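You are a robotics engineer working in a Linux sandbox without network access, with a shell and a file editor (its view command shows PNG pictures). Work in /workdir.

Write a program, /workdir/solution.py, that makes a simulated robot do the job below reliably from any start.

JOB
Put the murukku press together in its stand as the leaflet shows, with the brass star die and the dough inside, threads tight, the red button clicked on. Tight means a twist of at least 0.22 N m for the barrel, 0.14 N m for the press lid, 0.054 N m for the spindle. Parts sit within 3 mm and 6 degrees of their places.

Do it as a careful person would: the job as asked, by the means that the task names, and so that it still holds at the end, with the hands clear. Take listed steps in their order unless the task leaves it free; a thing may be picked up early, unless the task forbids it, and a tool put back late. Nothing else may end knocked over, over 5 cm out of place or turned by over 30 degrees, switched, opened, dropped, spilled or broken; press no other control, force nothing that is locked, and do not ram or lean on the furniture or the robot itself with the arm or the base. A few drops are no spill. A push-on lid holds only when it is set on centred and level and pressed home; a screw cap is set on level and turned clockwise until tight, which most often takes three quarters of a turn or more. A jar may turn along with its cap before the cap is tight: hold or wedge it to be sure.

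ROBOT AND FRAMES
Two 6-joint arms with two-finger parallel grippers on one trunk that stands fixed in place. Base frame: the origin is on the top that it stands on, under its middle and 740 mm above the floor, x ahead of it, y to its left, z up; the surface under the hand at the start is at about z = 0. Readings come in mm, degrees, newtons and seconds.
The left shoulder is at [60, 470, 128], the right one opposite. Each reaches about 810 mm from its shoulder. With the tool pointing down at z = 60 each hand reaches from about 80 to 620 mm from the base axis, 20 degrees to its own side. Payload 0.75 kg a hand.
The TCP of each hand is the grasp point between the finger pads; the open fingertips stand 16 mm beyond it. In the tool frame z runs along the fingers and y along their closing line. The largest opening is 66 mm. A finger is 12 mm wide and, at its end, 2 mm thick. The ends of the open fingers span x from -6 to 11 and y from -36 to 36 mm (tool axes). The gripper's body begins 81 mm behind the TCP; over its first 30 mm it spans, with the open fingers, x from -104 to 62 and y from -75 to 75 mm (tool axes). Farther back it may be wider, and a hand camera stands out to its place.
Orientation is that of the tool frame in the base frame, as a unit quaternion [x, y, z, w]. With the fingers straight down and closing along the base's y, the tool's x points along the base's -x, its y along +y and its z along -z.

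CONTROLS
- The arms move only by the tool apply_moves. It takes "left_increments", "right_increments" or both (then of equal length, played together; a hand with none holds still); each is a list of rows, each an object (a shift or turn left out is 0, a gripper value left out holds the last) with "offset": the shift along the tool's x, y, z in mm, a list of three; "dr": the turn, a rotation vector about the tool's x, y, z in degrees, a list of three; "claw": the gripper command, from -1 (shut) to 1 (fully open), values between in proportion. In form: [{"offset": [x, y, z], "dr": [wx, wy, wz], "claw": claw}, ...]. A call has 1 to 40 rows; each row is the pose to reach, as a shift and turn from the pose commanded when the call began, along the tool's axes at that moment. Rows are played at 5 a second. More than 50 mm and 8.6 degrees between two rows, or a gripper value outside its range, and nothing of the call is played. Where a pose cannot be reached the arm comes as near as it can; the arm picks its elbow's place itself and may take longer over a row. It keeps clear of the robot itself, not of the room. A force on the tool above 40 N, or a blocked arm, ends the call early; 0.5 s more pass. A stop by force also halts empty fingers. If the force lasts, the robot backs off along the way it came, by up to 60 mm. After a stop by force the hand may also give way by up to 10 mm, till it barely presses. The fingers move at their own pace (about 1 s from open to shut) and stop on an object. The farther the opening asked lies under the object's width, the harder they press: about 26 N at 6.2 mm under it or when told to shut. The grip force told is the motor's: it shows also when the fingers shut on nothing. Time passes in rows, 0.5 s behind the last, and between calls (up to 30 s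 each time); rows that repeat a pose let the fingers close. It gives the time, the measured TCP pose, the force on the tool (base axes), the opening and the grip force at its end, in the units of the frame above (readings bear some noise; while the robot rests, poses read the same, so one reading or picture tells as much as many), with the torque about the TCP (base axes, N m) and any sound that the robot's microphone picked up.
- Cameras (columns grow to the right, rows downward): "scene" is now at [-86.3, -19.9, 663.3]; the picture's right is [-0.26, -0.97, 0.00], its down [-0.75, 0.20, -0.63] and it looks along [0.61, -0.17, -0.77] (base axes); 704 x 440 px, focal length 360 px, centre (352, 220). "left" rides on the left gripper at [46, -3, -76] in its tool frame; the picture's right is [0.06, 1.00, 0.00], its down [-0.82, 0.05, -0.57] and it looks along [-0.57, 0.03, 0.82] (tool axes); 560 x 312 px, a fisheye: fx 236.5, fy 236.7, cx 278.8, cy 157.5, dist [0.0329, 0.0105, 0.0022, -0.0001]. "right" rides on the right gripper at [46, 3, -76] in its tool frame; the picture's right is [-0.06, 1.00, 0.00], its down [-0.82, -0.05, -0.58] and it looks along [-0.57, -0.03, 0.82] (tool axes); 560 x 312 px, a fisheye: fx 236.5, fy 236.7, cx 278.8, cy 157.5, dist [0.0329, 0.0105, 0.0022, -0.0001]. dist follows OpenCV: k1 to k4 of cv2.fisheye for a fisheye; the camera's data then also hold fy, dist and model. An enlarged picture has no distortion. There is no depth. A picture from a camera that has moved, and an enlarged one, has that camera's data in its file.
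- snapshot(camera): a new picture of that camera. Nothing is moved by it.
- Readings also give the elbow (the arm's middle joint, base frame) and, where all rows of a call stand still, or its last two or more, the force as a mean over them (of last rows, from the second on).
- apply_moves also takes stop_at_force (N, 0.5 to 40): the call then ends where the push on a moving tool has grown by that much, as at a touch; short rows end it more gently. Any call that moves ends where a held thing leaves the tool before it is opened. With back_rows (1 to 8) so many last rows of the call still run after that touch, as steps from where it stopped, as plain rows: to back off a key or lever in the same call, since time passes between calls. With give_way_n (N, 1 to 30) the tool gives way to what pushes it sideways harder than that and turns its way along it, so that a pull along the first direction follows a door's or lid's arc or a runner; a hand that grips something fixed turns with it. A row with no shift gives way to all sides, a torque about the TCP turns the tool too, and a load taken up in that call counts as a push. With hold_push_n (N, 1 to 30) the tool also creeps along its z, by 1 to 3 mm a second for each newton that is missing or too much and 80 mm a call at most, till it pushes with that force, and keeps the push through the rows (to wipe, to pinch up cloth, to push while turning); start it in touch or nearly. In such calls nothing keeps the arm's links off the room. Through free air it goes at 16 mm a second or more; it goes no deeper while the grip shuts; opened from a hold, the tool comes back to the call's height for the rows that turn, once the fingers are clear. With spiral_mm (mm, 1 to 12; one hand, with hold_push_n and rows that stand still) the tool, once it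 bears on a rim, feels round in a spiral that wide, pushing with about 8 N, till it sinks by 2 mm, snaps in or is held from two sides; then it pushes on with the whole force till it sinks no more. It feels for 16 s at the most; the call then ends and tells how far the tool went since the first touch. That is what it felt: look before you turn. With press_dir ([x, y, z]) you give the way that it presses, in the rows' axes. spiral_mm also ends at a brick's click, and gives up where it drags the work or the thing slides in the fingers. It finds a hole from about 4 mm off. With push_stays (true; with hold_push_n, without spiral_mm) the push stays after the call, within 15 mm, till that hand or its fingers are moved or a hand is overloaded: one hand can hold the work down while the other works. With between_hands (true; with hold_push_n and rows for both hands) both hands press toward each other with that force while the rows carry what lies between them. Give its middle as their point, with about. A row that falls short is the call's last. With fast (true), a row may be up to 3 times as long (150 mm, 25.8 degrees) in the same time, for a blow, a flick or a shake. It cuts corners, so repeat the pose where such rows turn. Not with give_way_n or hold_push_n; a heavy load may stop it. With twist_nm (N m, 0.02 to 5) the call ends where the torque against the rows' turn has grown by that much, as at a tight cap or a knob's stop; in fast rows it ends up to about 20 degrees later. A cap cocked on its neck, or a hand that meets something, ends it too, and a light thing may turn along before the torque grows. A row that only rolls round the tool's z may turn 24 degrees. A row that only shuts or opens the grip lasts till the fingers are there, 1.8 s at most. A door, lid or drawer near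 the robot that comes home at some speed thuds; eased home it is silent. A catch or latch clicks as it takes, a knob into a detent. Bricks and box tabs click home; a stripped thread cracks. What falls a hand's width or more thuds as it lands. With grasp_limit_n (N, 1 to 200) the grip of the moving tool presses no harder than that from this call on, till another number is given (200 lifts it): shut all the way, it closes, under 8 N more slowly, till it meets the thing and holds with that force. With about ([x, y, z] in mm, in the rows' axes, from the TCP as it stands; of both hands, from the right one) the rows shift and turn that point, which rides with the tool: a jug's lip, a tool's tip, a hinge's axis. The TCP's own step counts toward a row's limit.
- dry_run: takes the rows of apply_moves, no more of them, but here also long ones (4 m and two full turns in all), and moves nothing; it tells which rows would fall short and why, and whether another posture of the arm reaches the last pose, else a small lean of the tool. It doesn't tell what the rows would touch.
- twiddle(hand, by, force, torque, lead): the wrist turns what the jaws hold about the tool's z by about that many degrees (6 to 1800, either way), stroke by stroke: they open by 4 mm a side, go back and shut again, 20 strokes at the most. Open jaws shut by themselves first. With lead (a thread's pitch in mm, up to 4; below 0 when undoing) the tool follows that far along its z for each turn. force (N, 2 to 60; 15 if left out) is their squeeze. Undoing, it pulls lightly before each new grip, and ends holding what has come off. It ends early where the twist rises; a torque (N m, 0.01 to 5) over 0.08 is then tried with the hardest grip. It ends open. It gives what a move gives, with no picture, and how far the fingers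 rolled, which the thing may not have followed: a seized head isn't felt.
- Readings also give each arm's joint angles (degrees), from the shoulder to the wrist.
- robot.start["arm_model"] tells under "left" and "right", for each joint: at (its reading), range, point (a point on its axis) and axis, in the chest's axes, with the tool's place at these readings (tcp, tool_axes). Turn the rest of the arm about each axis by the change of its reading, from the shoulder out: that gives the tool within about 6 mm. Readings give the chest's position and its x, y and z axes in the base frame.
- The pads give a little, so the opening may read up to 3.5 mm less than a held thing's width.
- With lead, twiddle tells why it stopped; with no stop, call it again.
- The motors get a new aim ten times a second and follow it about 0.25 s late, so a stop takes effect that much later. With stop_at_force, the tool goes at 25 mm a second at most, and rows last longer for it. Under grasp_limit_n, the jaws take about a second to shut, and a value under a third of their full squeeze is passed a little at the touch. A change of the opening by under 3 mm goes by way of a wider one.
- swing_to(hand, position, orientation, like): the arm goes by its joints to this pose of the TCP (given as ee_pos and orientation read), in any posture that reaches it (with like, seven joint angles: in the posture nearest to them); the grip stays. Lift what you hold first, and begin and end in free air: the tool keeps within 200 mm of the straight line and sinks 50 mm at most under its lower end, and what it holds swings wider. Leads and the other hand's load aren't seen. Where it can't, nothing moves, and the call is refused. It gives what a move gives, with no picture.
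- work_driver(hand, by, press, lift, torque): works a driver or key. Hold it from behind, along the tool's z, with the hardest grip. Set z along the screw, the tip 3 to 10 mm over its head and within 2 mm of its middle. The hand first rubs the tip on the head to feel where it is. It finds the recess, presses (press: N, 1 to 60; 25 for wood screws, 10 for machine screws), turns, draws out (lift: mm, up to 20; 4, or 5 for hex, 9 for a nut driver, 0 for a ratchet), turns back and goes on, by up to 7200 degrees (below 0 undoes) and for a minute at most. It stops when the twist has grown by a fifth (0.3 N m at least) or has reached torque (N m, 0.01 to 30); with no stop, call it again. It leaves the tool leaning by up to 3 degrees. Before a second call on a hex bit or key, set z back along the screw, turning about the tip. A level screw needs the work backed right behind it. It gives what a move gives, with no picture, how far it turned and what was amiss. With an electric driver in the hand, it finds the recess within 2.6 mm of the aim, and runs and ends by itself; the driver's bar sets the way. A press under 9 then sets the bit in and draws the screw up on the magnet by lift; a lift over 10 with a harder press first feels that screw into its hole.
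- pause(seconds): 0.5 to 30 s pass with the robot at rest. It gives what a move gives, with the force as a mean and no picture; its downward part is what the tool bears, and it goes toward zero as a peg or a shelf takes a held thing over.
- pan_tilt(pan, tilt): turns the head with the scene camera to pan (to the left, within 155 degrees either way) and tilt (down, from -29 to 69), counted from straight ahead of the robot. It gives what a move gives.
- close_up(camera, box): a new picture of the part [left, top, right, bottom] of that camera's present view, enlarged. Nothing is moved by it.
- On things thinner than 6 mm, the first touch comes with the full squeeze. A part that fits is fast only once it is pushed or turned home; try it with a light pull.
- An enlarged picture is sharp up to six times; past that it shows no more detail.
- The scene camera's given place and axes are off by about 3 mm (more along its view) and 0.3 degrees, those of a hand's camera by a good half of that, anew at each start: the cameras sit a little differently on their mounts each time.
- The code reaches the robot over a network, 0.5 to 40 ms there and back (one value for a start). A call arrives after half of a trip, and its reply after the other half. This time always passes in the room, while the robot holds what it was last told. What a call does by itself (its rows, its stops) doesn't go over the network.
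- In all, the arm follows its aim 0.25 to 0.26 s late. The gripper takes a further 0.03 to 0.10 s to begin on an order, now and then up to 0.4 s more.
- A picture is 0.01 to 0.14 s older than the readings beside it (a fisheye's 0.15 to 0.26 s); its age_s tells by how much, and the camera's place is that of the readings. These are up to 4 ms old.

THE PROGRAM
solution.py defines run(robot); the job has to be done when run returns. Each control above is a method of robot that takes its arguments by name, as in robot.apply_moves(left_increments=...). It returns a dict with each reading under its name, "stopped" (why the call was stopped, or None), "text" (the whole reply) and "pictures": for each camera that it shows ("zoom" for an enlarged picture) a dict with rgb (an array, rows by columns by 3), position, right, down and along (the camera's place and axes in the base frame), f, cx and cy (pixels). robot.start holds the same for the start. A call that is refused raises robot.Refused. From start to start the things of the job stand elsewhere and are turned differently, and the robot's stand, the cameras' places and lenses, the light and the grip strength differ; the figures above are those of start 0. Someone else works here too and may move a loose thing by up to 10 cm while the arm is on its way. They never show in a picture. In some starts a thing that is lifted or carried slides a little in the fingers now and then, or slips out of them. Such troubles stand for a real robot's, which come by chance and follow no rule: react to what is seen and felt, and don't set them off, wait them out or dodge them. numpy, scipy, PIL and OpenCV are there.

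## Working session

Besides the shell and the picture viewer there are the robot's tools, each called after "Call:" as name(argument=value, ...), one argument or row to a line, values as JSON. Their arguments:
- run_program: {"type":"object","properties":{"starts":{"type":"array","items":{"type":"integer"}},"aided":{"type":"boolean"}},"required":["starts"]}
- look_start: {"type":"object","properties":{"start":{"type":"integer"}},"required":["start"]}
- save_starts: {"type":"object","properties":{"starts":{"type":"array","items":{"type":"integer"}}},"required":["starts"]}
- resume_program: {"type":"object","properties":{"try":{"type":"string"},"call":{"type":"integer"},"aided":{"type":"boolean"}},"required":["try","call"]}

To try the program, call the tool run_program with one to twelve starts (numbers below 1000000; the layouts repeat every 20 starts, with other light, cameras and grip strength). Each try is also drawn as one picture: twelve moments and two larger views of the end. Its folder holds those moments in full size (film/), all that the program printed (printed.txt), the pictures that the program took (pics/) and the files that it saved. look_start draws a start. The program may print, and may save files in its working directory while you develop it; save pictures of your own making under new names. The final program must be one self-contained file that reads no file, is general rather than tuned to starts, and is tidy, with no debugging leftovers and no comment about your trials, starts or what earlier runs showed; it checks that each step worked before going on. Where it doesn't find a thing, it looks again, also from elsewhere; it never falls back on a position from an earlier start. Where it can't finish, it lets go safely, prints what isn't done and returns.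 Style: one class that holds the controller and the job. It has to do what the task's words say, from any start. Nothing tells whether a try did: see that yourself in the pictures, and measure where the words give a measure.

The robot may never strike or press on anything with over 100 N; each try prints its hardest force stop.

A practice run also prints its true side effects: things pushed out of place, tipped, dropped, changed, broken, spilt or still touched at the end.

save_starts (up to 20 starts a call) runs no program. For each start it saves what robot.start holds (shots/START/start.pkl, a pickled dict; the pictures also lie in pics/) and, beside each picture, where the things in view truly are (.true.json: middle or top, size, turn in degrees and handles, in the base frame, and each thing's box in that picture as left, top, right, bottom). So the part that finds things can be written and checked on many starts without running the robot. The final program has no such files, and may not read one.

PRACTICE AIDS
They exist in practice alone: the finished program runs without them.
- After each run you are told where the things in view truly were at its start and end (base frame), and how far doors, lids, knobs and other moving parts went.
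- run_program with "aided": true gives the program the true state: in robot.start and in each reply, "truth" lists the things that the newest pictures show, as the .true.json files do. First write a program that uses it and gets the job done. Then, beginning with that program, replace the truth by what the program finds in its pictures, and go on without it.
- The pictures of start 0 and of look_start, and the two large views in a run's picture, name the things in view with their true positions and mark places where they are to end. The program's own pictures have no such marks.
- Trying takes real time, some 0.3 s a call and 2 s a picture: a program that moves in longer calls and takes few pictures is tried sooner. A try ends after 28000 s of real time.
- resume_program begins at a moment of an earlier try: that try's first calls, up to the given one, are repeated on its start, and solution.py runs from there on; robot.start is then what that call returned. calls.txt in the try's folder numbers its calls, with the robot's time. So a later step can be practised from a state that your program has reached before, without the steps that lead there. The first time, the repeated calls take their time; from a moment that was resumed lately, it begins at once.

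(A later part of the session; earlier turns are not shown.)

```bash
cd /workdir; sed -n 1,420p press.py
```

```text
"""Assemble the murukku press: model-based vision, closed-loop placing, checked steps.

Lengths are in mm, poses are 4 x 4 matrices in the base frame. A part's own frame has its
origin in the middle of its foot and z along its axis.
"""
import itertools
from functools import lru_cache
from types import SimpleNamespace

import cv2
import numpy as np
from scipy.linalg import block_diag
from scipy.spatial import ConvexHull
from scipy.spatial.transform import Rotation

# ---------------------------------------------------------------- poses

UP = np.array([0.0, 0.0, 1.0])


def shift(x=0.0, y=0.0, z=0.0):
    pose = np.eye(4)
    pose[:3, 3] = x, y, z
    return pose


def turn(axis, degrees):
    c, s = np.cos(np.radians(degrees)), np.sin(np.radians(degrees))
    i, j = (axis + 1) % 3, (axis + 2) % 3
    pose = np.eye(4)
    pose[i, i], pose[i, j], pose[j, i], pose[j, j] = c, -s, s, c
    return pose


def inv(pose):
    out = np.eye(4)
    out[:3, :3] = pose[:3, :3].T
    out[:3, 3] = -pose[:3, :3].T @ pose[:3, 3]
    return out


def carry(pose, points):
    return points @ pose[:3, :3].T + pose[:3, 3]


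def to_vector(pose):
    return np.r_[pose[:3, 3], cv2.Rodrigues(np.ascontiguousarray(pose[:3, :3]))[0].ravel()]


def from_vector(vector):
    pose = shift(*vector[:3])
    pose[:3, :3] = cv2.Rodrigues(np.array(vector[3:], float))[0]
    return pose


def between(a, b, share):
    return a @ from_vector(to_vector(inv(a) @ b) * share)


def apart(a, b):
    """Distance (mm) and angle (degrees) between two poses."""
    step = to_vector(inv(a) @ b)
    return np.linalg.norm(step[:3]), np.degrees(np.linalg.norm(step[3:]))


def yaw_of(pose):
    return np.degrees(np.arctan2(pose[1, 0] - pose[0, 1], pose[0, 0] + pose[1, 1]))


def tilt_of(pose):
    return np.degrees(np.arccos(np.clip(pose[2, 2], -1, 1)))


def wrap(degrees, period=360.0):
    return (degrees + period / 2) % period - period / 2


def pointing(heading, pitch):
    """Fingers down, leaning forward by pitch along heading, with the camera trailing."""
    return turn(2, heading) @ turn(1, 180 - pitch)


# ---------------------------------------------------------------- the arms

SIDE = {"left": -1, "right": 1}
JOINT_LOW = np.array([-170, -100, 24, -150, 14, -168.0])
JOINT_HIGH = np.array([170, 66, 172, 150, 122, 168.0])
STICTION = np.array([0.26, 0.7, 0.35, 0.13, 0.12, 0.25])   # degrees of aim that friction swallows
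LASTING = np.array([0.9, 0.9, 1.0, 2.5, 2.5, 3.0, 6, 6, 6])          # how far the joints (degrees) and the
PASSING = np.array([0.15, 0.15, 0.2, 0.4, 0.4, 0.4, 0.8, 0.8, 0.8])  # shoulder (mm) lie off their readings
GIVE = np.array([0.6, 0.4, 0.3, 0.5, 0.5, 3.0])            # degrees that a joint yields to 1 N m
LEVER = np.array([9.0, 9.0, 7.0, 3.0, 3.5, 0.6])           # mm at the fingers for a degree


def shoulder(hand):
    return np.array([60.0, -470.0 * SIDE[hand], 128.0])


def link_frames(hand, joints):
    """The frames of the six joints and, last, of the tool."""
    side, frames = SIDE[hand], [shift(*shoulder(hand))]
    links = (((0, 0, 0), 2, side), ((0, 0, 0), 1, 1), ((59.55, 0, 300), 1, 1),
             ((0, 0, 200), 2, side), ((0, 0, 100), 1, 1), ((0, 0, 199.75), 2, side))
    for (offset, axis, sense), angle in zip(links, joints):
        frames.append(frames[-1] @ shift(*offset) @ turn(axis, sense * angle))
    return frames[1:]


def tool_pose(hand, joints):
    return link_frames(hand, joints)[-1]


def joints_for(hand, pose):
    """Elbow-up joint angles for a tool pose; beyond reach the elbow comes out straight."""
    side, upper, fore = SIDE[hand], np.hypot(59.55, 300), 300.0
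    crook = np.arctan2(59.55, 300)
    x, y, z = pose[:3, 3] - 199.75 * pose[:3, 2] - shoulder(hand)
    bend = np.arccos(np.clip((x * x + y * y + z * z - upper ** 2 - fore ** 2) / (2 * upper * fore), -1, 1))
    lift = np.arctan2(np.hypot(x, y), z) - np.arctan2(fore * np.sin(bend), upper + fore * np.cos(bend)) - crook
    waist = np.arctan2(y, x)
    wrist = (turn(2, np.degrees(waist)) @ turn(1, np.degrees(lift + bend + crook)))[:3, :3].T @ pose[:3, :3]
    return np.degrees([side * waist, lift, bend + crook, side * np.arctan2(wrist[1, 2], wrist[0, 2]),
                       np.arccos(np.clip(wrist[2, 2], -1, 1)), side * np.arctan2(wrist[2, 1], -wrist[2, 0])])


# ---------------------------------------------------------------- shapes

def cone(radius, z0, z1, top=None, x=0.0, hole=False):
    top = radius if top is None else top
    rim = np.exp(2j * np.pi * np.arange(20) / 20)
    corners = [(x + r * c.real, r * c.imag, z) for r, z in ((radius, z0), (top, z1)) for c in rim]
    return SimpleNamespace(planes=None, rims=((radius, z0), (top, z1)), x=x, hole=hole, corners=np.array(corners))


def hull(corners, hole=False):
    corners = np.array(corners, float)
    solid = ConvexHull(corners)
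    creases = [corners[np.delete(face, k)] for i, face in enumerate(solid.simplices)
               for k, j in enumerate(solid.neighbors[i])
               if j > i and solid.equations[i, :3] @ solid.equations[j, :3] < 0.97]
    return SimpleNamespace(planes=np.unique(solid.equations.round(4), axis=0), creases=creases,
                           hole=hole, corners=corners)


def hexagon(flats, z0, z1, top=None, hole=False):
    rim = np.exp(1j * np.radians(30 + 60 * np.arange(6))) / np.sqrt(3)
    return hull([(c.real, c.imag, z) for width, z in ((flats, z0), (top or flats, z1)) for c in width * rim], hole)


def box(xs, ys, zs):
    return hull([(x, y, z) for x in xs for y in ys for z in zs])


@lru_cache(maxsize=128)
def fingers(opening):
    corners = ((-1.5, 0, 16.7), (8.4, 0, 16.7), (-1.5, 1.7, 16.7), (8.4, 1.7, 16.7), (-24, 6.3, -45), (21, 6.3, -45),
               (-18, 30, -45), (22, 32, -42), (26, 6, -62), (26, 34, -62), (-24, 6, -81), (-24, 34, -81),
               (20, 6, -81), (20, 34, -81))
    return [hull([(x, side * (y + opening / 2), z) for x, y, z in corners]) for side in (1, -1)]


def finger_outline(opening):
    """The straight edges of the fingers that their own camera sees against the background."""
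    lines = (((8.0, 0, 16.85), (-1.0, 0, 16.85)), ((-2.5, 0.24, 14.4), (-24.04, 6.28, -45)),
             ((8.8, 2.45, 15.0), (14.9, 16.8, -16.3)))
    creases = [(np.array(line) + [0, opening / 2, 0]) * [1, side, 1] for line in lines for side in (1, -1)]
    return [SimpleNamespace(planes=np.array([[0, 0, 0, 1e3]]), creases=creases, hole=False,
                            corners=np.vstack(creases))]


PALM = [box((-22, 20), (-75, 75), (-115, -81)), box((36, 62), (-12, 12), (-96, -72)),
        box((-106, -20), (-25, 25), (-145, -83)), box((-28, 28), (-30, 30), (-225, -111))]
FOREARM = box((-32, 32), (-36, 36), (-200, 125))
DIE = [cone(23.5, 0, 3)]
SHAPES = {
    "board": [box((-200, 330), (-440, 440), (-12, 0))],
    "leaflet": [hull([(x, y, z) for y in (-210, 210) for x, z in ((-96, 0), (96, 0), (96, 265), (85, 265))])],
    "mat": [cone(40, 0, 2)],
    "pedestal": [cone(12, 0, 12)],
    "holder": [cone(12.5, 0, 25), cone(6.5, 0, 25, hole=True)],
    "stand": [cone(70, 0, 15), cone(70, 15, 18, 67), cone(39, 18, 26), cone(39, 26, 28, 37),
              hexagon(55, 18, 28, hole=True)],
    "sev die": DIE,
    "ribbon die": DIE,
    "cup": [hexagon(54, 0, 22.8), hexagon(54, 22.8, 24, 51.6), cone(24.4, 22.8, 24, 25.6, hole=True),
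            cone(24.4, 13, 22.8, hole=True), cone(18.4, 0, 13, hole=True)],
    "star die": DIE,
    "barrel": [cone(24, 0.5, 94.3), cone(24, 94.3, 95, 23.3), cone(22, 0, 95, hole=True)],
    "dough": [cone(19, 2.5, 57.5)],
    "piston": [cone(20.5, 0.5, 10), cone(20.5, 10, 11, 19.5), cone(8, 11, 30.7), cone(8, 30.7, 32, 6.7)],
    "lid": [cone(28.4, 0.5, 14, 28.1), cone(11, 14, 28), cone(5.5, 26.3, 28, 7, hole=True), cone(5.5, 9, 26.3, hole=True)],
    "spindle": [cone(5, 0, 60), cone(11.1, 60, 70.8), cone(11.1, 70.8, 71.8, 10.1), hexagon(9, 71.8, 82.5),
                cone(3, 82.5, 93), cone(3, 93, 94, 2)],
    "crank": [cone(11, 0.3, 10.2), box((10, 70), (-6, 6), (3, 7)), cone(5, 9, 19.5, 9.9, x=64), cone(9.9, 19.5, 32, 11.5, x=64),
              cone(11.5, 32, 40.5, 10.6, x=64), cone(10.6, 40.5, 47, 7, x=64), hexagon(9.6, 0, 10.2, hole=True)],
    "button": [cone(9, 0, 12.8), cone(9, 12.8, 16, 6)],
}


def inside(shape, points, grow=0.0):
    filled = np.zeros(points.shape[:-1], bool)
    for solid in shape:
        margin = -grow if solid.hole else grow
        if solid.planes is not None:
            hit = (points @ solid.planes[:, :3].T + solid.planes[:, 3]).max(-1) < margin
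        else:
            (r0, z0), (r1, z1) = solid.rims
            z = points[..., 2]
            radius = r0 + (r1 - r0) * np.clip((z - z0) / (z1 - z0), 0, 1)
            ends = abs(margin) if solid.hole else max(margin, 0.0)
            hit = (z > z0 - ends) & (z < z1 + ends) & (np.hypot(points[..., 0] - solid.x, points[..., 1]) < radius + margin)
        filled = filled & ~hit if solid.hole else filled | hit
    return filled


def corners_of(shape):
    return np.vstack([solid.corners for solid in shape if not solid.hole])


def edge_points(shape, eye, step):
    """Points, with their directions, on the creases of a shape and on its limbs as seen from eye."""
    points, directions, done = [np.zeros((0, 3))], [np.zeros((0, 3))], set()

    def add_line(a, b):
        length = np.linalg.norm(b - a)
        count = int(length / step)
        points.append(a + np.outer((np.arange(count) + 0.5) / max(count, 1), b - a))
        directions.append(np.tile((b - a) / length, (count, 1)))

    for solid in shape:
        if solid.planes is not None:
            for a, b in solid.creases:
                add_line(a, b)
            continue
        for radius, z in solid.rims:
            if (radius, z, solid.x) not in done:
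                done.add((radius, z, solid.x))
                count = max(12, int(2 * np.pi * radius / step))
                rim = np.exp(2j * np.pi * np.arange(count) / count)
                points.append(np.c_[solid.x + radius * rim.real, radius * rim.imag, np.full(count, z)])
                directions.append(np.c_[-rim.imag, rim.real, np.zeros(count)])
        (r0, z0), (r1, z1) = solid.rims
        toward = complex(eye[0] - solid.x, eye[1])
        cosine = (r0 + (r1 - r0) * (eye[2] - z0) / (z1 - z0)) / (abs(toward) + 1e-9)
        if not solid.hole and abs(cosine) < 1:
            for c in np.exp(1j * (np.angle(toward) + np.array([1, -1]) * np.arccos(cosine))):
                add_line(*[np.array([solid.x + r * c.real, r * c.imag, z]) for r, z in solid.rims])
    return np.vstack(points), np.vstack(directions)


def hidden(points, eye, shape, pose, grow):
    """Which points a shape hides from the eye."""
    local = carry(inv(pose), points)
    sight = carry(inv(pose), eye) - local
    length = np.linalg.norm(sight, axis=1)
    sight = sight / length[:, None] + 1e-12
    corners, pad = corners_of(shape), max(grow, 0.0)
    a, b = (corners.min(0) - pad - local) / sight, (corners.max(0) + pad - local) / sight
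    enter, leave = np.maximum(np.minimum(a, b).max(1), 0.5), np.minimum(np.maximum(a, b).min(1), length)
    crossing = np.flatnonzero(leave > enter)
    out = np.zeros(len(points), bool)
    if len(crossing):
        along = enter[crossing, None] + np.outer((leave - enter)[crossing], np.linspace(0, 1, 32) ** 1.4)
        out[crossing] = inside(shape, local[crossing, None] + along[..., None] * sight[crossing, None], grow).any(1)
    return out


def skin(shape, step):
    """Points all over the outside of a shape, for clearance checks."""
    solids = [solid for solid in shape if not solid.hole]
    return np.vstack([edge_points(solids, np.array(eye), step)[0] for eye in ((1e4, 0, 0), (0, 1e4, 0))])


WRAPS = {name: hull(corners_of(shape)) for name, shape in SHAPES.items()}
SKINS = {name: skin(shape, 30.0 if name in ("board", "leaflet") else 7.0) for name, shape in SHAPES.items()}
SKINS["leaflet"] = np.array([(x, y, 265 * (x + 96) / 181) for x in range(-96, 90, 15) for y in range(-210, 211, 21)])
COLOURS = {"stand": "black", "barrel": "brass", "lid": "brass", "cup": "brass", "piston": "brass", "star die": "brass",
           "dough": "pale", "spindle": "steel", "crank": "wood", "button": "red"}


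def painted(name):
    """The solids of a part that bear its colour."""
    return SHAPES[name][2:6] if name == "crank" else SHAPES[name]


def core(shape):
    """Points scattered through the inside of a shape."""
    corners = corners_of(shape)
    points = np.random.default_rng(0).uniform(corners.min(0), corners.max(0), (2000, 3))
    return points[inside(shape, points)][:80]


CORES = {name: core(painted(name)) for name in COLOURS}


# ---------------------------------------------------------------- pictures

def camera_pose(picture):
    u, _, v = np.linalg.svd(np.c_[picture["right"], picture["down"], picture["along"]])
    pose = shift(*picture["position"])
    pose[:3, :3] = u @ v
    return pose


def project(picture, camera, points):
    camera = camera.astype(points.dtype)
    local = (points - camera[:3, 3]) @ camera[:3, :3]
    if picture.get("dist") is None:
        plane = local[..., :2] / np.maximum(local[..., 2:], 1e-3)
    else:
        off_axis = np.maximum(np.hypot(local[..., 0], local[..., 1]), 1e-9)
        angle = np.arctan2(off_axis, local[..., 2])
        bent = angle * np.polyval(np.array([*picture["dist"][::-1], 1], points.dtype), angle ** 2)
        plane = local[..., :2] * (bent / off_axis)[..., None]
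    return plane * [picture["f"], picture.get("fy") or picture["f"]] + [picture["cx"] - 0.5, picture["cy"] - 0.5]


def sight_lines(picture, camera, pixels):
    plane = (np.asarray(pixels, float) - [picture["cx"] - 0.5, picture["cy"] - 0.5]) / picture["f"]
    bent = np.maximum(np.linalg.norm(plane, axis=-1, keepdims=True), 1e-9)
    if picture.get("dist") is None:
        angle = np.arctan(bent)
    else:
        angle = bent
        for _ in range(8):
            angle = bent / np.polyval([*picture["dist"][::-1], 1.0], angle ** 2)
    return np.concatenate([plane * np.sin(angle) / bent, np.cos(angle)], -1) @ camera[:3, :3].T


def at_height(picture, camera, pixels, z):
    lines = sight_lines(picture, camera, pixels)
    return camera[:3, 3] + lines * (z - camera[2, 3]) / np.minimum(lines[..., 2:], -1e-3)


def in_view(picture, pixels):
    height, width = picture["rgb"].shape[:2]
    seen = (pixels > 3).all(-1) & (pixels[..., 0] < width - 4) & (pixels[..., 1] < height - 4)
    if picture.get("dist") is not None:
        seen &= np.linalg.norm(pixels - [picture["cx"], picture["cy"]], axis=-1) < 1.12 * picture["f"]
    return seen


def visible_edges(picture, camera, shape, pose, screens=(), spacing=4.0):
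    """The edge points of a shape that a picture should show; screens are (shape, pose, margin)."""
    eye = camera[:3, 3]
    step = np.clip(spacing * np.linalg.norm(eye - pose[:3, 3]) / picture["f"], 0.6, 10.0)
    points, directions = edge_points(shape, carry(inv(pose), eye), step)
    points, directions = carry(pose, points), directions @ pose[:3, :3].T
    keep = in_view(picture, project(picture, camera, points))
    for screen in [(shape, pose, -0.15), *screens]:
        points, directions = points[keep], directions[keep]
        keep = ~hidden(points, eye, *screen) if len(points) else np.zeros(0, bool)
    return points[keep], directions[keep]


def smooth(picture):
    if "smooth" not in picture:
        picture["smooth"] = cv2.GaussianBlur(16 * np.sqrt(picture["rgb"].astype(np.float32) + 8), (0, 0), 0.7)
    return picture["smooth"]


def edge_normals(picture, camera, points, directions):
    pixels = project(picture, camera, points)
    along = project(picture, camera, points + 0.1 * directions) - pixels
    along /= np.linalg.norm(along, axis=1, keepdims=True) + 1e-12
    return pixels, np.c_[-along[:, 1], along[:, 0]]


def nearest_edges(picture, pixels, normals, reach):
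    """Offset along each normal to the likeliest edge within reach pixels, and that edge's strength."""
    steps = np.arange(-np.ceil(reach) - 2, np.ceil(reach) + 3)
    profile = 0
    for side in (-1.5, 0.0, 1.5):
        grid = ((pixels + side * normals[:, ::-1] * [1, -1])[:, None] + steps[:, None] * normals[:, None]).astype(np.float32)
        profile = profile + cv2.remap(smooth(picture), grid, None, cv2.INTER_LINEAR, borderMode=cv2.BORDER_REPLICATE) / 3
    slope = np.linalg.norm(profile[:, 2:] - profile[:, :-2], axis=2) / 2
    before, here, after, steps = slope[:, :-2], slope[:, 1:-1], slope[:, 2:], steps[2:-2]
    merit = np.sqrt(np.minimum(here, 40)) * np.exp(-0.5 * (steps / (0.7 * reach)) ** 2)
    merit *= (here > before) & (here >= after) & (here > 2.0)
    best = np.arange(len(pixels)), merit.argmax(1)
    offset = steps[best[1]] + 0.5 * (before - after)[best] / np.minimum((before - 2 * here + after)[best], -1e-6)
    found = merit[best] > 0
    return offset * found, here[best] * found


def edge_support(picture, pixels, normals, spread):
    """How well the picture bears out edges of these normals, give or take spread pixels (0 to 1 each)."""
    shrink = max(1.0, spread / 3)
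    key = "support", round(spread)
    if key not in picture:
        small = cv2.resize(smooth(picture), None, fx=1 / shrink, fy=1 / shrink, interpolation=cv2.INTER_AREA)
        dx, dy = cv2.Sobel(small, -1, 1, 0, scale=1 / 8), cv2.Sobel(small, -1, 0, 1, scale=1 / 8)
        xx, xy, yy = (dx * dx).sum(2), (dx * dy).sum(2), (dy * dy).sum(2)
        power = [np.sqrt(np.abs(xx * c.real ** 2 + 2 * xy * c.real * c.imag + yy * c.imag ** 2))
                 for c in np.exp(1j * np.pi * np.arange(8) / 8).tolist()]
        maps = []
        for k in range(8):
            clear = np.maximum(power[k] - 1.2 * power[k - 4], 0)
            clear = clear / (clear + 5)
            maps.append(cv2.GaussianBlur(cv2.dilate(clear, np.ones((3, 3), np.uint8)) if spread > 2 else clear, (0, 0), 0.8))
        picture[key] = np.array(maps), shrink
    maps, shrink = picture[key]
    sector = np.round(np.arctan2(normals[..., 1], normals[..., 0]) * 8 / np.pi).astype(int) % 8
    at = ((pixels + 0.5) / shrink).astype(int)
    return maps[sector, np.clip(at[..., 1], 0, maps.shape[1] - 1), np.clip(at[..., 0], 0, maps.shape[2] - 1)]


def leeway(mm, degrees):
    """Root of a pose's covariance, from standard deviations along and about its axes."""
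    return np.diag(np.r_[np.broadcast_to(mm, 3), np.radians(np.broadcast_to(degrees, 3))] + 1e-6)


def unknown(pose, mm=0.0, degrees=0.0):
    """A pose to be fitted, with how far it may be off along and about its own axes."""
    return SimpleNamespace(pose=pose.copy(), prior=pose.copy(), spread=leeway(mm, degrees), doubt=None)


def surprise(link):
    """How far a fitted pose lies from its prior, in standard deviations."""
    return np.linalg.solve(link.spread, to_vector(inv(link.prior) @ link.pose))
```

```bash
cd /workdir; sed -n 420,860p press.py
```

```text
    return np.linalg.solve(link.spread, to_vector(inv(link.prior) @ link.pose))


def product(chain):
    pose = np.eye(4)
    for link in chain:
        pose = pose @ getattr(link, "pose", link)
    return pose


def fit_edges(pictures, eye, bodies, screens, reaches):
    """Fit the unknown links in the chains of the eye and the bodies to the edges in the pictures.

    bodies maps names to (shape, chain), screens lists (shape, chain, margin) that only hide things,
    reaches gives the search width in mm for each round. Returns for each body the share of its
    edge points that were met and their number.
    """
    chains = [eye] + [chain for _, chain in bodies.values()]
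    links = list({id(link): link for chain in chains for link in chain if hasattr(link, "pose")}.values())
    column = {id(link): 6 * k for k, link in enumerate(links)}
    spread = block_diag(*[link.spread for link in links])
    samples, tally = {}, {}
    for round_, reach in enumerate(reaches):
        normal_matrix = np.eye(len(spread))
        pull = -np.concatenate([surprise(link) for link in links])
        camera = product(eye)
        poses = {name: product(chain) for name, (_, chain) in bodies.items()}
        tally = {name: np.zeros(2) for name in bodies}
        for k, picture in enumerate(pictures):
            for name, (shape, chain) in bodies.items():
                pose = poses[name]
                if round_ % 4 == 0:
                    others = [(bodies[other][0], poses[other], -0.15) for other in bodies if other != name]
                    others += [(solid, product(place), margin) for solid, place, margin in screens]
                    points, directions = visible_edges(picture, camera, shape, pose, others)
                    samples[k, name] = carry(inv(pose), points), directions @ pose[:3, :3]
                if len(samples[k, name][0]) < 5:
                    continue
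                points, directions = carry(pose, samples[k, name][0]), samples[k, name][1] @ pose[:3, :3].T
                scale = picture["f"] / np.linalg.norm(points - camera[:3, 3], axis=1).mean()
                width = np.clip(reach * scale, 2.0, 30.0)
                pixels, normals = edge_normals(picture, camera, points, directions)
                offset, strength = nearest_edges(picture, pixels, normals, width)
                moved = project(picture, camera, points[:, None] + 0.01 * np.eye(3)) - pixels[:, None]
                gain = (moved * normals[:, None]).sum(2) / 0.01
                jacobian = np.zeros((len(points), len(spread)))
                for links_here, sense in ((chain, 1), (eye, -1)):
                    for depth, link in enumerate(links_here):
                        if id(link) in column:
                            frame = product(links_here[:depth + 1])
                            twist = np.c_[gain @ frame[:3, :3], np.cross(points - frame[:3, 3], gain) @ frame[:3, :3]]
                            jacobian[:, column[id(link)]:column[id(link)] + 6] += sense * twist
                jacobian = jacobian @ spread
                weight = strength / (strength + 6) / (1 + (offset / (0.4 * width)) ** 2)
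                weight /= (0.3 ** 2 + (0.1 * scale) ** 2) * (1 + len(points) / 40)
                normal_matrix += (jacobian.T * weight) @ jacobian
                pull += (jacobian.T * weight) @ offset
                tally[name] += ((strength > 0) & (np.abs(offset) < max(1.2, 0.6 * scale))).sum(), len(points)
        doubt = np.linalg.inv(normal_matrix)
        step = spread @ doubt @ pull
        for link in links:
            own = slice(column[id(link)], column[id(link)] + 6)
            link.pose, link.doubt = link.pose @ from_vector(step[own]), doubt[own, own]
    return {name: (met / max(count, 1), int(count)) for name, (met, count) in tally.items()}


def best_move(picture, camera, edges, frame, spread, tries=1500):
    """The rigid move of the edges that fits the picture best, and how well (0 to 1).

    edges lists (points, directions) for each thing. The move is drawn in the given frame,
    with the given leeway, and narrowed down round the best draws.
    """
    weight = np.concatenate([np.full(len(points), 1 / (len(points) + 30)) for points, _ in edges])
    if len(weight) < 8:
        return np.eye(4), 0.0
    some = np.linspace(0, len(weight) - 1, min(len(weight), 260)).astype(int)
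    points, directions = (np.vstack(column)[some] for column in zip(*edges))
    weight = weight[some] / weight[some].sum()
    pixels, normals = edge_normals(picture, camera, points, directions)
    local, eye = carry(inv(frame), points), inv(frame) @ camera
    random = np.random.default_rng(0)

    def seen(draws):
        moves = draws @ spread.T
        turned = local @ Rotation.from_rotvec(moves[:, 3:]).as_matrix().transpose(0, 2, 1)
        return project(picture, eye, (turned + moves[:, None, :3]).astype(np.float32))

    free = np.diag(spread) > 1e-5
    draws = random.normal(size=(tries, 6)) * free
    scatter = np.median(np.linalg.norm(seen(draws[:40]) - pixels, axis=2))
    for width in (0.4, 0.2, 0.1, 0.05):
        merit = edge_support(picture, seen(draws), normals, max(2.0, 0.9 * width * scatter)) @ weight
        order = np.argsort(0.003 * (draws ** 2).sum(1) - merit)
        best = draws[order[0]], merit[order[0]]
        draws = np.repeat(draws[order[:int(width * 100)]], int(tries / width / 170), axis=0)
        draws += 0.8 * width * random.normal(size=draws.shape) * free * random.random((len(draws), 1))
    return frame @ from_vector(spread @ best[0]) @ inv(frame), best[1]


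def ramp(values, low, high):
    return np.clip((values - low) / (high - low), 0, 1)


def tint(picture, colour):
    """How much each pixel has that colour (0 to 1), judged against the pale ground."""
    if "tints" not in picture:
        logs = np.log(cv2.GaussianBlur(picture["rgb"], (0, 0), 1).astype(np.float32) + 6)
        some = logs[::6, ::6].reshape(-1, 3)
        red, green, blue = (logs - np.median(some[some[:, 1] > np.median(some[:, 1])], axis=0)).transpose(2, 0, 1)
        warm, rich = red - green, green - blue
        yellow = ramp(rich - warm, 0.08, 0.2) * ramp(warm, -0.2, -0.12)
        glare = ramp(picture["rgb"][..., 0].astype(np.float32), 235, 250)
        grey = ramp(np.abs(warm) + np.abs(rich), 0.3, 0.2)
        picture["tints"] = {
            "brass": yellow * np.maximum(0.3 + 0.7 * ramp(rich, 0.4, 0.6), glare),
            "pale": yellow * ramp(rich, 0.65, 0.45),
            "wood": ramp(warm, 0.15, 0.24) * ramp(rich, 0.08, 0.16) * ramp(rich - warm, 0.3, 0.15),
            "red": ramp(warm - rich, 0.25, 0.45),
            "black": grey * ramp(green, -0.55, -0.75),
            "steel": grey * ramp(cv2.morphologyEx(green, cv2.MORPH_GRADIENT, np.ones((9, 9))), 0.15, 0.35)}
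    return picture["tints"][colour]


def resampled(picture, lens, size):
    """A pinhole picture as another lens at the same place would give it."""
    scale = lens["f"] / picture["f"]
    offset = [lens[key] - 0.5 - scale * (picture[key] - 0.5) for key in ("cx", "cy")]
    return cv2.warpAffine(picture["rgb"], np.c_[scale * np.eye(2), offset], size, borderMode=cv2.BORDER_REPLICATE)


def attitudes(name, tilts):
    """The ways in which a part may be turned when it is tipped by one of the tilts."""
    for tilt in tilts:
        yaws = range(0, 360, 10) if name == "crank" else range(0, 360, 20) if tilt % 180 else [0]
        spins = range(0, 60, 20 if tilt % 180 else 10) if name in ("cup", "stand") else [0]
        for yaw, spin in itertools.product(yaws, spins):
            yield turn(2, yaw) @ turn(0, tilt) @ turn(2, spin)


def outline_of(picture, camera, corners):
    return cv2.convexHull(project(picture, camera, corners).astype(np.float32))[:, 0]


def sample(image, pixels):
    at = np.round(pixels).astype(int)
    return image[np.clip(at[..., 1], 0, image.shape[0] - 1), np.clip(at[..., 0], 0, image.shape[1] - 1)]


def slide_over(picture, camera, name, pose, moves, free):
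    """How well a part's edges and colour are met (about 0 to 1) when its image is moved by each of the moves.

    Only the free pixels count.
    """
    points, directions = visible_edges(picture, camera, SHAPES[name], pose, spacing=7.0)
    if len(points) < 8:
        return np.zeros(len(moves))
    pixels, normals = edge_normals(picture, camera, points, directions)
    core = carry(pose, CORES[name])
    inner = project(picture, camera, core)
    rim = outline_of(picture, camera, carry(pose, corners_of(painted(name))))
    rim = np.vstack([rim, (rim + np.roll(rim, 1, 0)) / 2]) - inner.mean(0)
    margin = 3 * picture["f"] / np.linalg.norm(core[0] - camera[:3, 3])
    halo = inner.mean(0) + rim * (1 + margin / np.linalg.norm(rim, axis=1, keepdims=True))

    def mean(values, places, otherwise):
        weight = sample(free, places + moves[:, None]) * 0.8 + 0.2
        return ((values - otherwise) * (weight > 0.5)).sum(1) / weight.sum(1) + otherwise

    colour = tint(picture, COLOURS[name])
    edges = mean(edge_support(picture, pixels + moves[:, None], normals, 3), pixels, 0.0)
    fill = mean(sample(colour, inner + moves[:, None]), inner, 0.0)
    spill = mean(sample(colour, halo + moves[:, None]), halo, 0.0)
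    return edges * fill * (1 - 0.7 * spill) / 0.6


# ---------------------------------------------------------------- the job

BOARD_TOP = 12.0
PINCH = np.array([3.0, 0.0, 12.0])      # where the finger ends hold a thing, in the tool frame
ANY, SIXTHS = range(0, 360, 10), range(0, 360, 60)
FITTINGS = {"leaflet": (233, 200, 0), "mat": (-100, -150, 0), "holder": (20, -250, 0), "pedestal": (30, 250, 0),
            "ribbon die": (30, 170, 12), "sev die": (30, 330, 12)}      # on the board, from the stand


def hold(height, width, sides=ANY, x=0.0):
    """Where a part is pinched, how wide it is there and from which headings."""
    return SimpleNamespace(site=shift(x, 0, height), width=width, sides=sides)


def step(onto, rest, hover, down, sunk, grasp, toppled, turns=ANY, steepest=50, righting=None, squeeze=200):
    """How a part goes in. rest is where its foot comes to lie over the stand's foot; from there it is aimed at the
    height hover, lowered toward down and taken as entered below sunk. toppled lists the tilts it may be found at.
    """
    return SimpleNamespace(**locals())


def thread(height, depth, opening, pitch, travel, stop, tight):
    """Where the fingers turn a part, and the torques read when it has run home and when it is surely tight."""
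    return SimpleNamespace(**locals())


STEPS = {
    "cup": step("stand", 18, 14, 4, 6.5, hold(18, 54, range(30, 360, 60)), (18, 90, 180), SIXTHS, 40),
    "star die": step("cup", 31, 17, None, None, hold(1, 47), (20,), steepest=30),
    "barrel": step("cup", 40, 6, -1, 2.5, hold(80, 48), (90,), righting=hold(62, 48)),
    "dough": step("barrel", 34, 100, 55, 70, hold(52, 38), (90,), righting=hold(38, 38), squeeze=12),
    "piston": step("barrel", 94, 39, 15, 25, hold(24, 16), (20, 40, 120), steepest=40),
    "lid": step("barrel", 125, 7, -1, 2.5, hold(22.5, 22), (22, 155, 180)),
    "spindle": step("lid", 147, 3, -2, 2.5, hold(65, 22), (84,), steepest=60),
    "crank": step("spindle", 203, 26, 16, 19.5, hold(7, 22, (0, 180)), (88, -88), SIXTHS, righting=hold(29, 23, x=64)),
    "button": step("spindle", 215, 14, 4, 7.5, hold(10, 18), (90, 180)),
}
THREADS = {"barrel": thread(75, 5, 64, 1.5, 6, 0.12, 0.48), "lid": thread(4, 8, 66, 2.0, 6, 0.10, 0.36),
           "spindle": thread(61, -8, 36, 4.0, 16, 0.05, 0.22)}


class Trouble(Exception):
    """A step did not go as planned."""


class PressAssembler:
    """Drives the robot and does the job."""

    def __init__(self, robot):
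        self.robot = robot
        self.things = {}
        self.built = ["stand"]
        self.turned = dict.fromkeys(THREADS, 0.0)
        self.arms = {hand: SimpleNamespace(error=np.zeros(18), doubt=np.diag(np.r_[LASTING, PASSING] ** 2), joints=None,
                                           slack=np.zeros(6), mount=None, held=None, grip=None, width=0.0, parked=False)
                     for hand in SIDE}
        self.lenses = robot.start["pictures"]
        self.note(robot.start)
        for hand, arm in self.arms.items():
            arm.mount = inv(self.pose(hand)) @ camera_pose(self.lenses[hand])

    # ------------------------------------------------------------ moving

    def note(self, reply):
        """Take in the readings of a reply."""
        self.reply = reply
        for hand, arm in self.arms.items():
            read = shift(*reply[hand + "_ee_pos"])
            read[:3, :3] = Rotation.from_quat(reply[hand + "_orientation"]).as_matrix()
            joints = joints_for(hand, read)
            if arm.joints is not None:
                way = np.abs(joints - arm.joints) @ LEVER
                self.forget(hand, np.exp(-way / 200), min(way / 8, 0.4))
            arm.joints, arm.opening = joints, reply[hand + "_gripper_width"]
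        return reply

    def forget(self, hand, kept, fresh):
        """Let the passing part of the arm's error, the play in its gears, fade and take on new doubt."""
        arm, fade = self.arms[hand], np.repeat([1.0, kept], 9)
        arm.error = arm.error * fade
        arm.doubt = arm.doubt * np.outer(fade, fade)
        arm.doubt[9:, 9:] += np.diag(PASSING ** 2) * max(1 - kept ** 2, fresh ** 2)

    def pose(self, hand, more=0.0):
        """Where the tool truly is, as well as that is known."""
        arm = self.arms[hand]
        error = arm.error[:9] + arm.error[9:] + more
        return shift(*error[6:]) @ tool_pose(hand, arm.joints + error[:6])

    def reading(self, hand, pose):
        """What the joints read when the tool is truly at pose."""
        error = self.arms[hand].error[:9] + self.arms[hand].error[9:]
        return joints_for(hand, shift(*-error[6:]) @ pose) - error[:6]

    def belief(self, hand):
        """The tool's pose as an unknown to be fitted; its gain leads from the fit back to the arm's error."""
        arm, link = self.arms[hand], unknown(self.pose(hand))
        effect = np.array([to_vector(inv(link.pose) @ self.pose(hand, 0.01 * step)) / 0.01 for step in np.eye(9)]).T
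        effect = np.c_[effect, effect]
        link.spread = np.linalg.cholesky(effect @ arm.doubt @ effect.T + leeway(0.1, 0.02) ** 2)
        link.gain = np.linalg.solve(link.spread, effect @ arm.doubt).T
        return link

    def learn(self, hand, link):
        arm = self.arms[hand]
        arm.error = arm.error + link.gain @ surprise(link)
        arm.doubt = arm.doubt - link.gain @ (np.eye(6) - link.doubt) @ link.gain.T

    def move(self, hand, *goals, speed=40.0, opening=None, touch=False):
        """Go through the goals on straight lines, at speed mm a row; touch tells that the hand may be held up."""
        path = [self.pose(hand)]
        for goal in goals:
            mm, degrees = apart(path[-1], goal)
            count = int(np.ceil(max(mm / speed, degrees / min(7.0, max(2.0, speed / 4)), 1)))
            path += [between(path[-1], goal, k / count) for k in range(1, count + 1)]
        if apart(path[-2], path[-1])[0] > 12:
            path.insert(-1, between(path[-2], path[-1], 0.75))
        self.play(hand, [self.reading(hand, pose) for pose in path[1:]], opening, touch)

    def play(self, hand, steps, opening=None, touch=False):
        """Go through joint readings, aiming past the joints' friction. The arm's slack is how far its aim leads."""
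        arm = self.arms[hand]
        before, last, slack = arm.joints, arm.joints, np.clip(arm.slack, -STICTION - 0.25, STICTION + 0.25)
        aim = last_aim = tool_pose(hand, before + arm.slack)
        rows = []
        for joints in steps:
            moving = np.abs(joints - last) * LEVER > 0.2
            slack = np.where(moving, np.sign(joints - last) * STICTION, slack)
            last = np.where(moving, joints, last)
            goal = tool_pose(hand, joints + slack)
            mm, degrees = apart(last_aim, goal)
            count = int(np.ceil(max(mm / 49, degrees / 8.4, 1)))
            for k in range(1, count + 1):
                change = to_vector(inv(aim) @ between(last_aim, goal, k / count))
                rows.append({"offset": change[:3].tolist(), "dr": np.degrees(change[3:]).tolist()})
            last_aim = goal
        if len(rows) > 40:
            self.play(hand, steps[:len(steps) // 2], opening, touch)
            return self.play(hand, steps[len(steps) // 2:], opening, touch)
        if opening is not None:
            rows[0]["claw"] = float(np.clip(opening / 33 - 1, -1, 1))
        stopped = self.send(hand, rows)
        if stopped:
            raise Trouble(f"the {hand} arm was {stopped}")
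        lag = steps[-1] + slack - arm.joints
        arm.slack = lag if touch else np.clip(lag, -STICTION, STICTION)
        if np.abs(steps[-1] - before).max() < 5:
            arm.slack += 0.5 * np.clip(lag - arm.slack, -0.5, 0.5)

    def send(self, hand, rows, **options):
        """Play rows as they are; returns why they were stopped, if they were."""
        arm = self.arms[hand]
        stopped = self.note(self.robot.apply_moves(**{hand + "_increments": rows}, **options))["stopped"]
        arm.parked = False
        if stopped:
            arm.slack = np.zeros(6)
        return stopped

    def settle(self, hand, goal, point=PINCH, within=0.6, height=2.0, tries=6):
        """Aim at the goal over again till the readings put a point of the hand there; tells whether they do."""
        for k in range(tries + 1):
            miss = carry(self.pose(hand), point) - carry(goal, point)
            if np.hypot(*miss[:2]) < within and abs(miss[2]) < height:
                return True
            if k < tries:
                self.move(hand, goal, speed=8)
        return False

    def bear(self, hand, force):
        """Lean straight down with that force, by aiming each joint off as its load asks; 0 eases off."""
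        arm = self.arms[hand]
        frames = link_frames(hand, arm.joints)
        pinch = carry(frames[-1], PINCH)
        axes = [SIDE[hand] * frame[:3, 2] if k in (0, 3, 5) else frame[:3, 1] for k, frame in enumerate(frames)]
        torques = np.array([axis @ np.cross(pinch - frame[:3, 3], -UP) for axis, frame in zip(axes, frames)]) / 1000
        self.play(hand, [arm.joints + force * torques * GIVE] * 3, touch=True)

    def roll(self, hand, degrees, stride=24.0, **options):
        """Turn the last joint alone, clockwise; returns why it was stopped, if it was."""
        count = max(int(np.ceil(abs(degrees) / stride)), 1)
        return self.send(hand, [{"dr": [0, 0, degrees * k / count]} for k in range(1, count + 1)], **options)

    def rolled(self, hand):
        return SIDE[hand] * self.arms[hand].joints[5]

    def jaws(self, hand, opening, **options):
        slack = self.arms[hand].slack
        self.send(hand, [{"claw": float(np.clip(opening / 33 - 1, -1, 1))}], **options)
        self.arms[hand].slack = slack

    # ------------------------------------------------------------ finding the parts

    def overview(self):
        """One sharp picture of the whole work place, pieced together from enlarged ones."""
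        self.note(self.robot.pan_tilt(pan=0, tilt=57))
        wide = self.wide_picture("scene")
        height, width = wide["rgb"].shape[:2]
        whole = dict(wide, rgb=np.zeros((2 * height, 3 * width, 3), np.uint8), f=1150.0, cx=1.5 * width, cy=height)
        for row, column in np.ndindex(2, 3):
            tile = dict(f=whole["f"], cx=whole["cx"] - column * width, cy=whole["cy"] - row * height)
            corners = np.array([[0, 0], [width, height]]) - [tile["cx"], tile["cy"]]
            frame = corners * wide["f"] / tile["f"] + [wide["cx"], wide["cy"]] + [[-1], [2]]
            zoom = self.robot.close_up(camera="scene", box=[int(v) for v in frame.ravel()])["pictures"]["zoom"]
            sharp, blurred = (resampled(picture, tile, (width, height)) for picture in (zoom, wide))
            gain = np.median((blurred[::8, ::8] + 1.0) / (sharp[::8, ::8] + 1.0), axis=(0, 1))
            whole["rgb"][row * height:(row + 1) * height, column * width:(column + 1) * width] = np.minimum(sharp * gain, 255)
        return whole

    def survey(self):
        """Find the board, with all that is fixed on it, and the loose parts from the head's camera."""
        for hand in SIDE:
            self.park(hand)
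        picture = self.overview()
        self.find_parts(picture, self.find_board(picture))

    def find_board(self, picture):
        """Fit the board and the stand, when they are not yet known, and the camera's true pose, which is returned."""
        camera, known = unknown(camera_pose(picture), (3, 3, 5), 0.3), "board" in self.things
        if known:
            board, stand = (unknown(self.things[name]) for name in ("board", "stand"))
        else:
            merit, pose = self.spot(picture, camera.pose, "stand", [0])
            if merit < 0.25:
                raise Trouble("the stand is not in sight")
            board, stand = unknown(shift(*pose[:3, 3]), (8, 8, 0), (0, 0, 8)), unknown(pose, (6, 6, 0), (0, 0, 5))
            self.shake_down(picture, [camera], board, {"board": (SHAPES["board"], [board])}, [])
        bodies = {name: (SHAPES[name], [board, shift(*offset)]) for name, offset in FITTINGS.items()}
        bodies.update(board=(SHAPES["board"], [board]), stand=(SHAPES["stand"], [stand]))
        screens = [(*bodies["leaflet"], 8.0)]
        marks = {name: body for name, body in bodies.items() if name != "leaflet"}
        if fit_edges([picture], [camera], marks, screens, (10, 8, 6, 4, 3, 2, 1.5, 1.5))["board"][0] < 0.5:
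            raise Trouble("the board is not in sight")
        if not known:
            self.things = {name: product(chain) for name, (_, chain) in bodies.items()}
        return camera.pose

    def find_parts(self, picture, camera, names=None):
        """Look for loose parts, the plainest first; one that is out of sight keeps its last known pose."""
        missing = list(names or (name for name in STEPS if name not in self.built))
        before = {name: self.things.pop(name) for name in missing if name in self.things}
        for toppled, least in ((False, 0.7), (True, 0.3)):
            found = {}
            while missing:
                for name in missing:
                    if name not in found:
                        found[name] = self.spot(picture, camera, name, (0, *STEPS[name].toppled) if toppled else (0,))
                best = max(missing, key=lambda name: found[name][0])
                if found[best][0] < least:
                    break
                self.things[best] = found[best][1]
                missing.remove(best)
                found = {name: (merit, pose) for name, (merit, pose) in found.items()
                         if pose is None or apart(pose, self.things[best])[0] > 150}
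        self.things.update({name: before[name] for name in missing if name in before})

    def search(self, name):
        """Look for a part from the head, then from each hand; last it may have fallen into its place."""
        self.survey()
        for hand, (y, heading) in itertools.product(SIDE, ((250, 45), (400, 0), (120, 90))):
            if name not in self.things:
                self.clear_for(hand)
                self.travel(hand, shift(300, -y * SIDE[hand], 200) @ pointing(heading * SIDE[hand], 0))
                self.look(hand)
                self.find_parts(self.seen, self.pose(hand) @ self.arms[hand].mount, [name])
        if name not in self.things:
            self.things[name] = self.rest(name)
```

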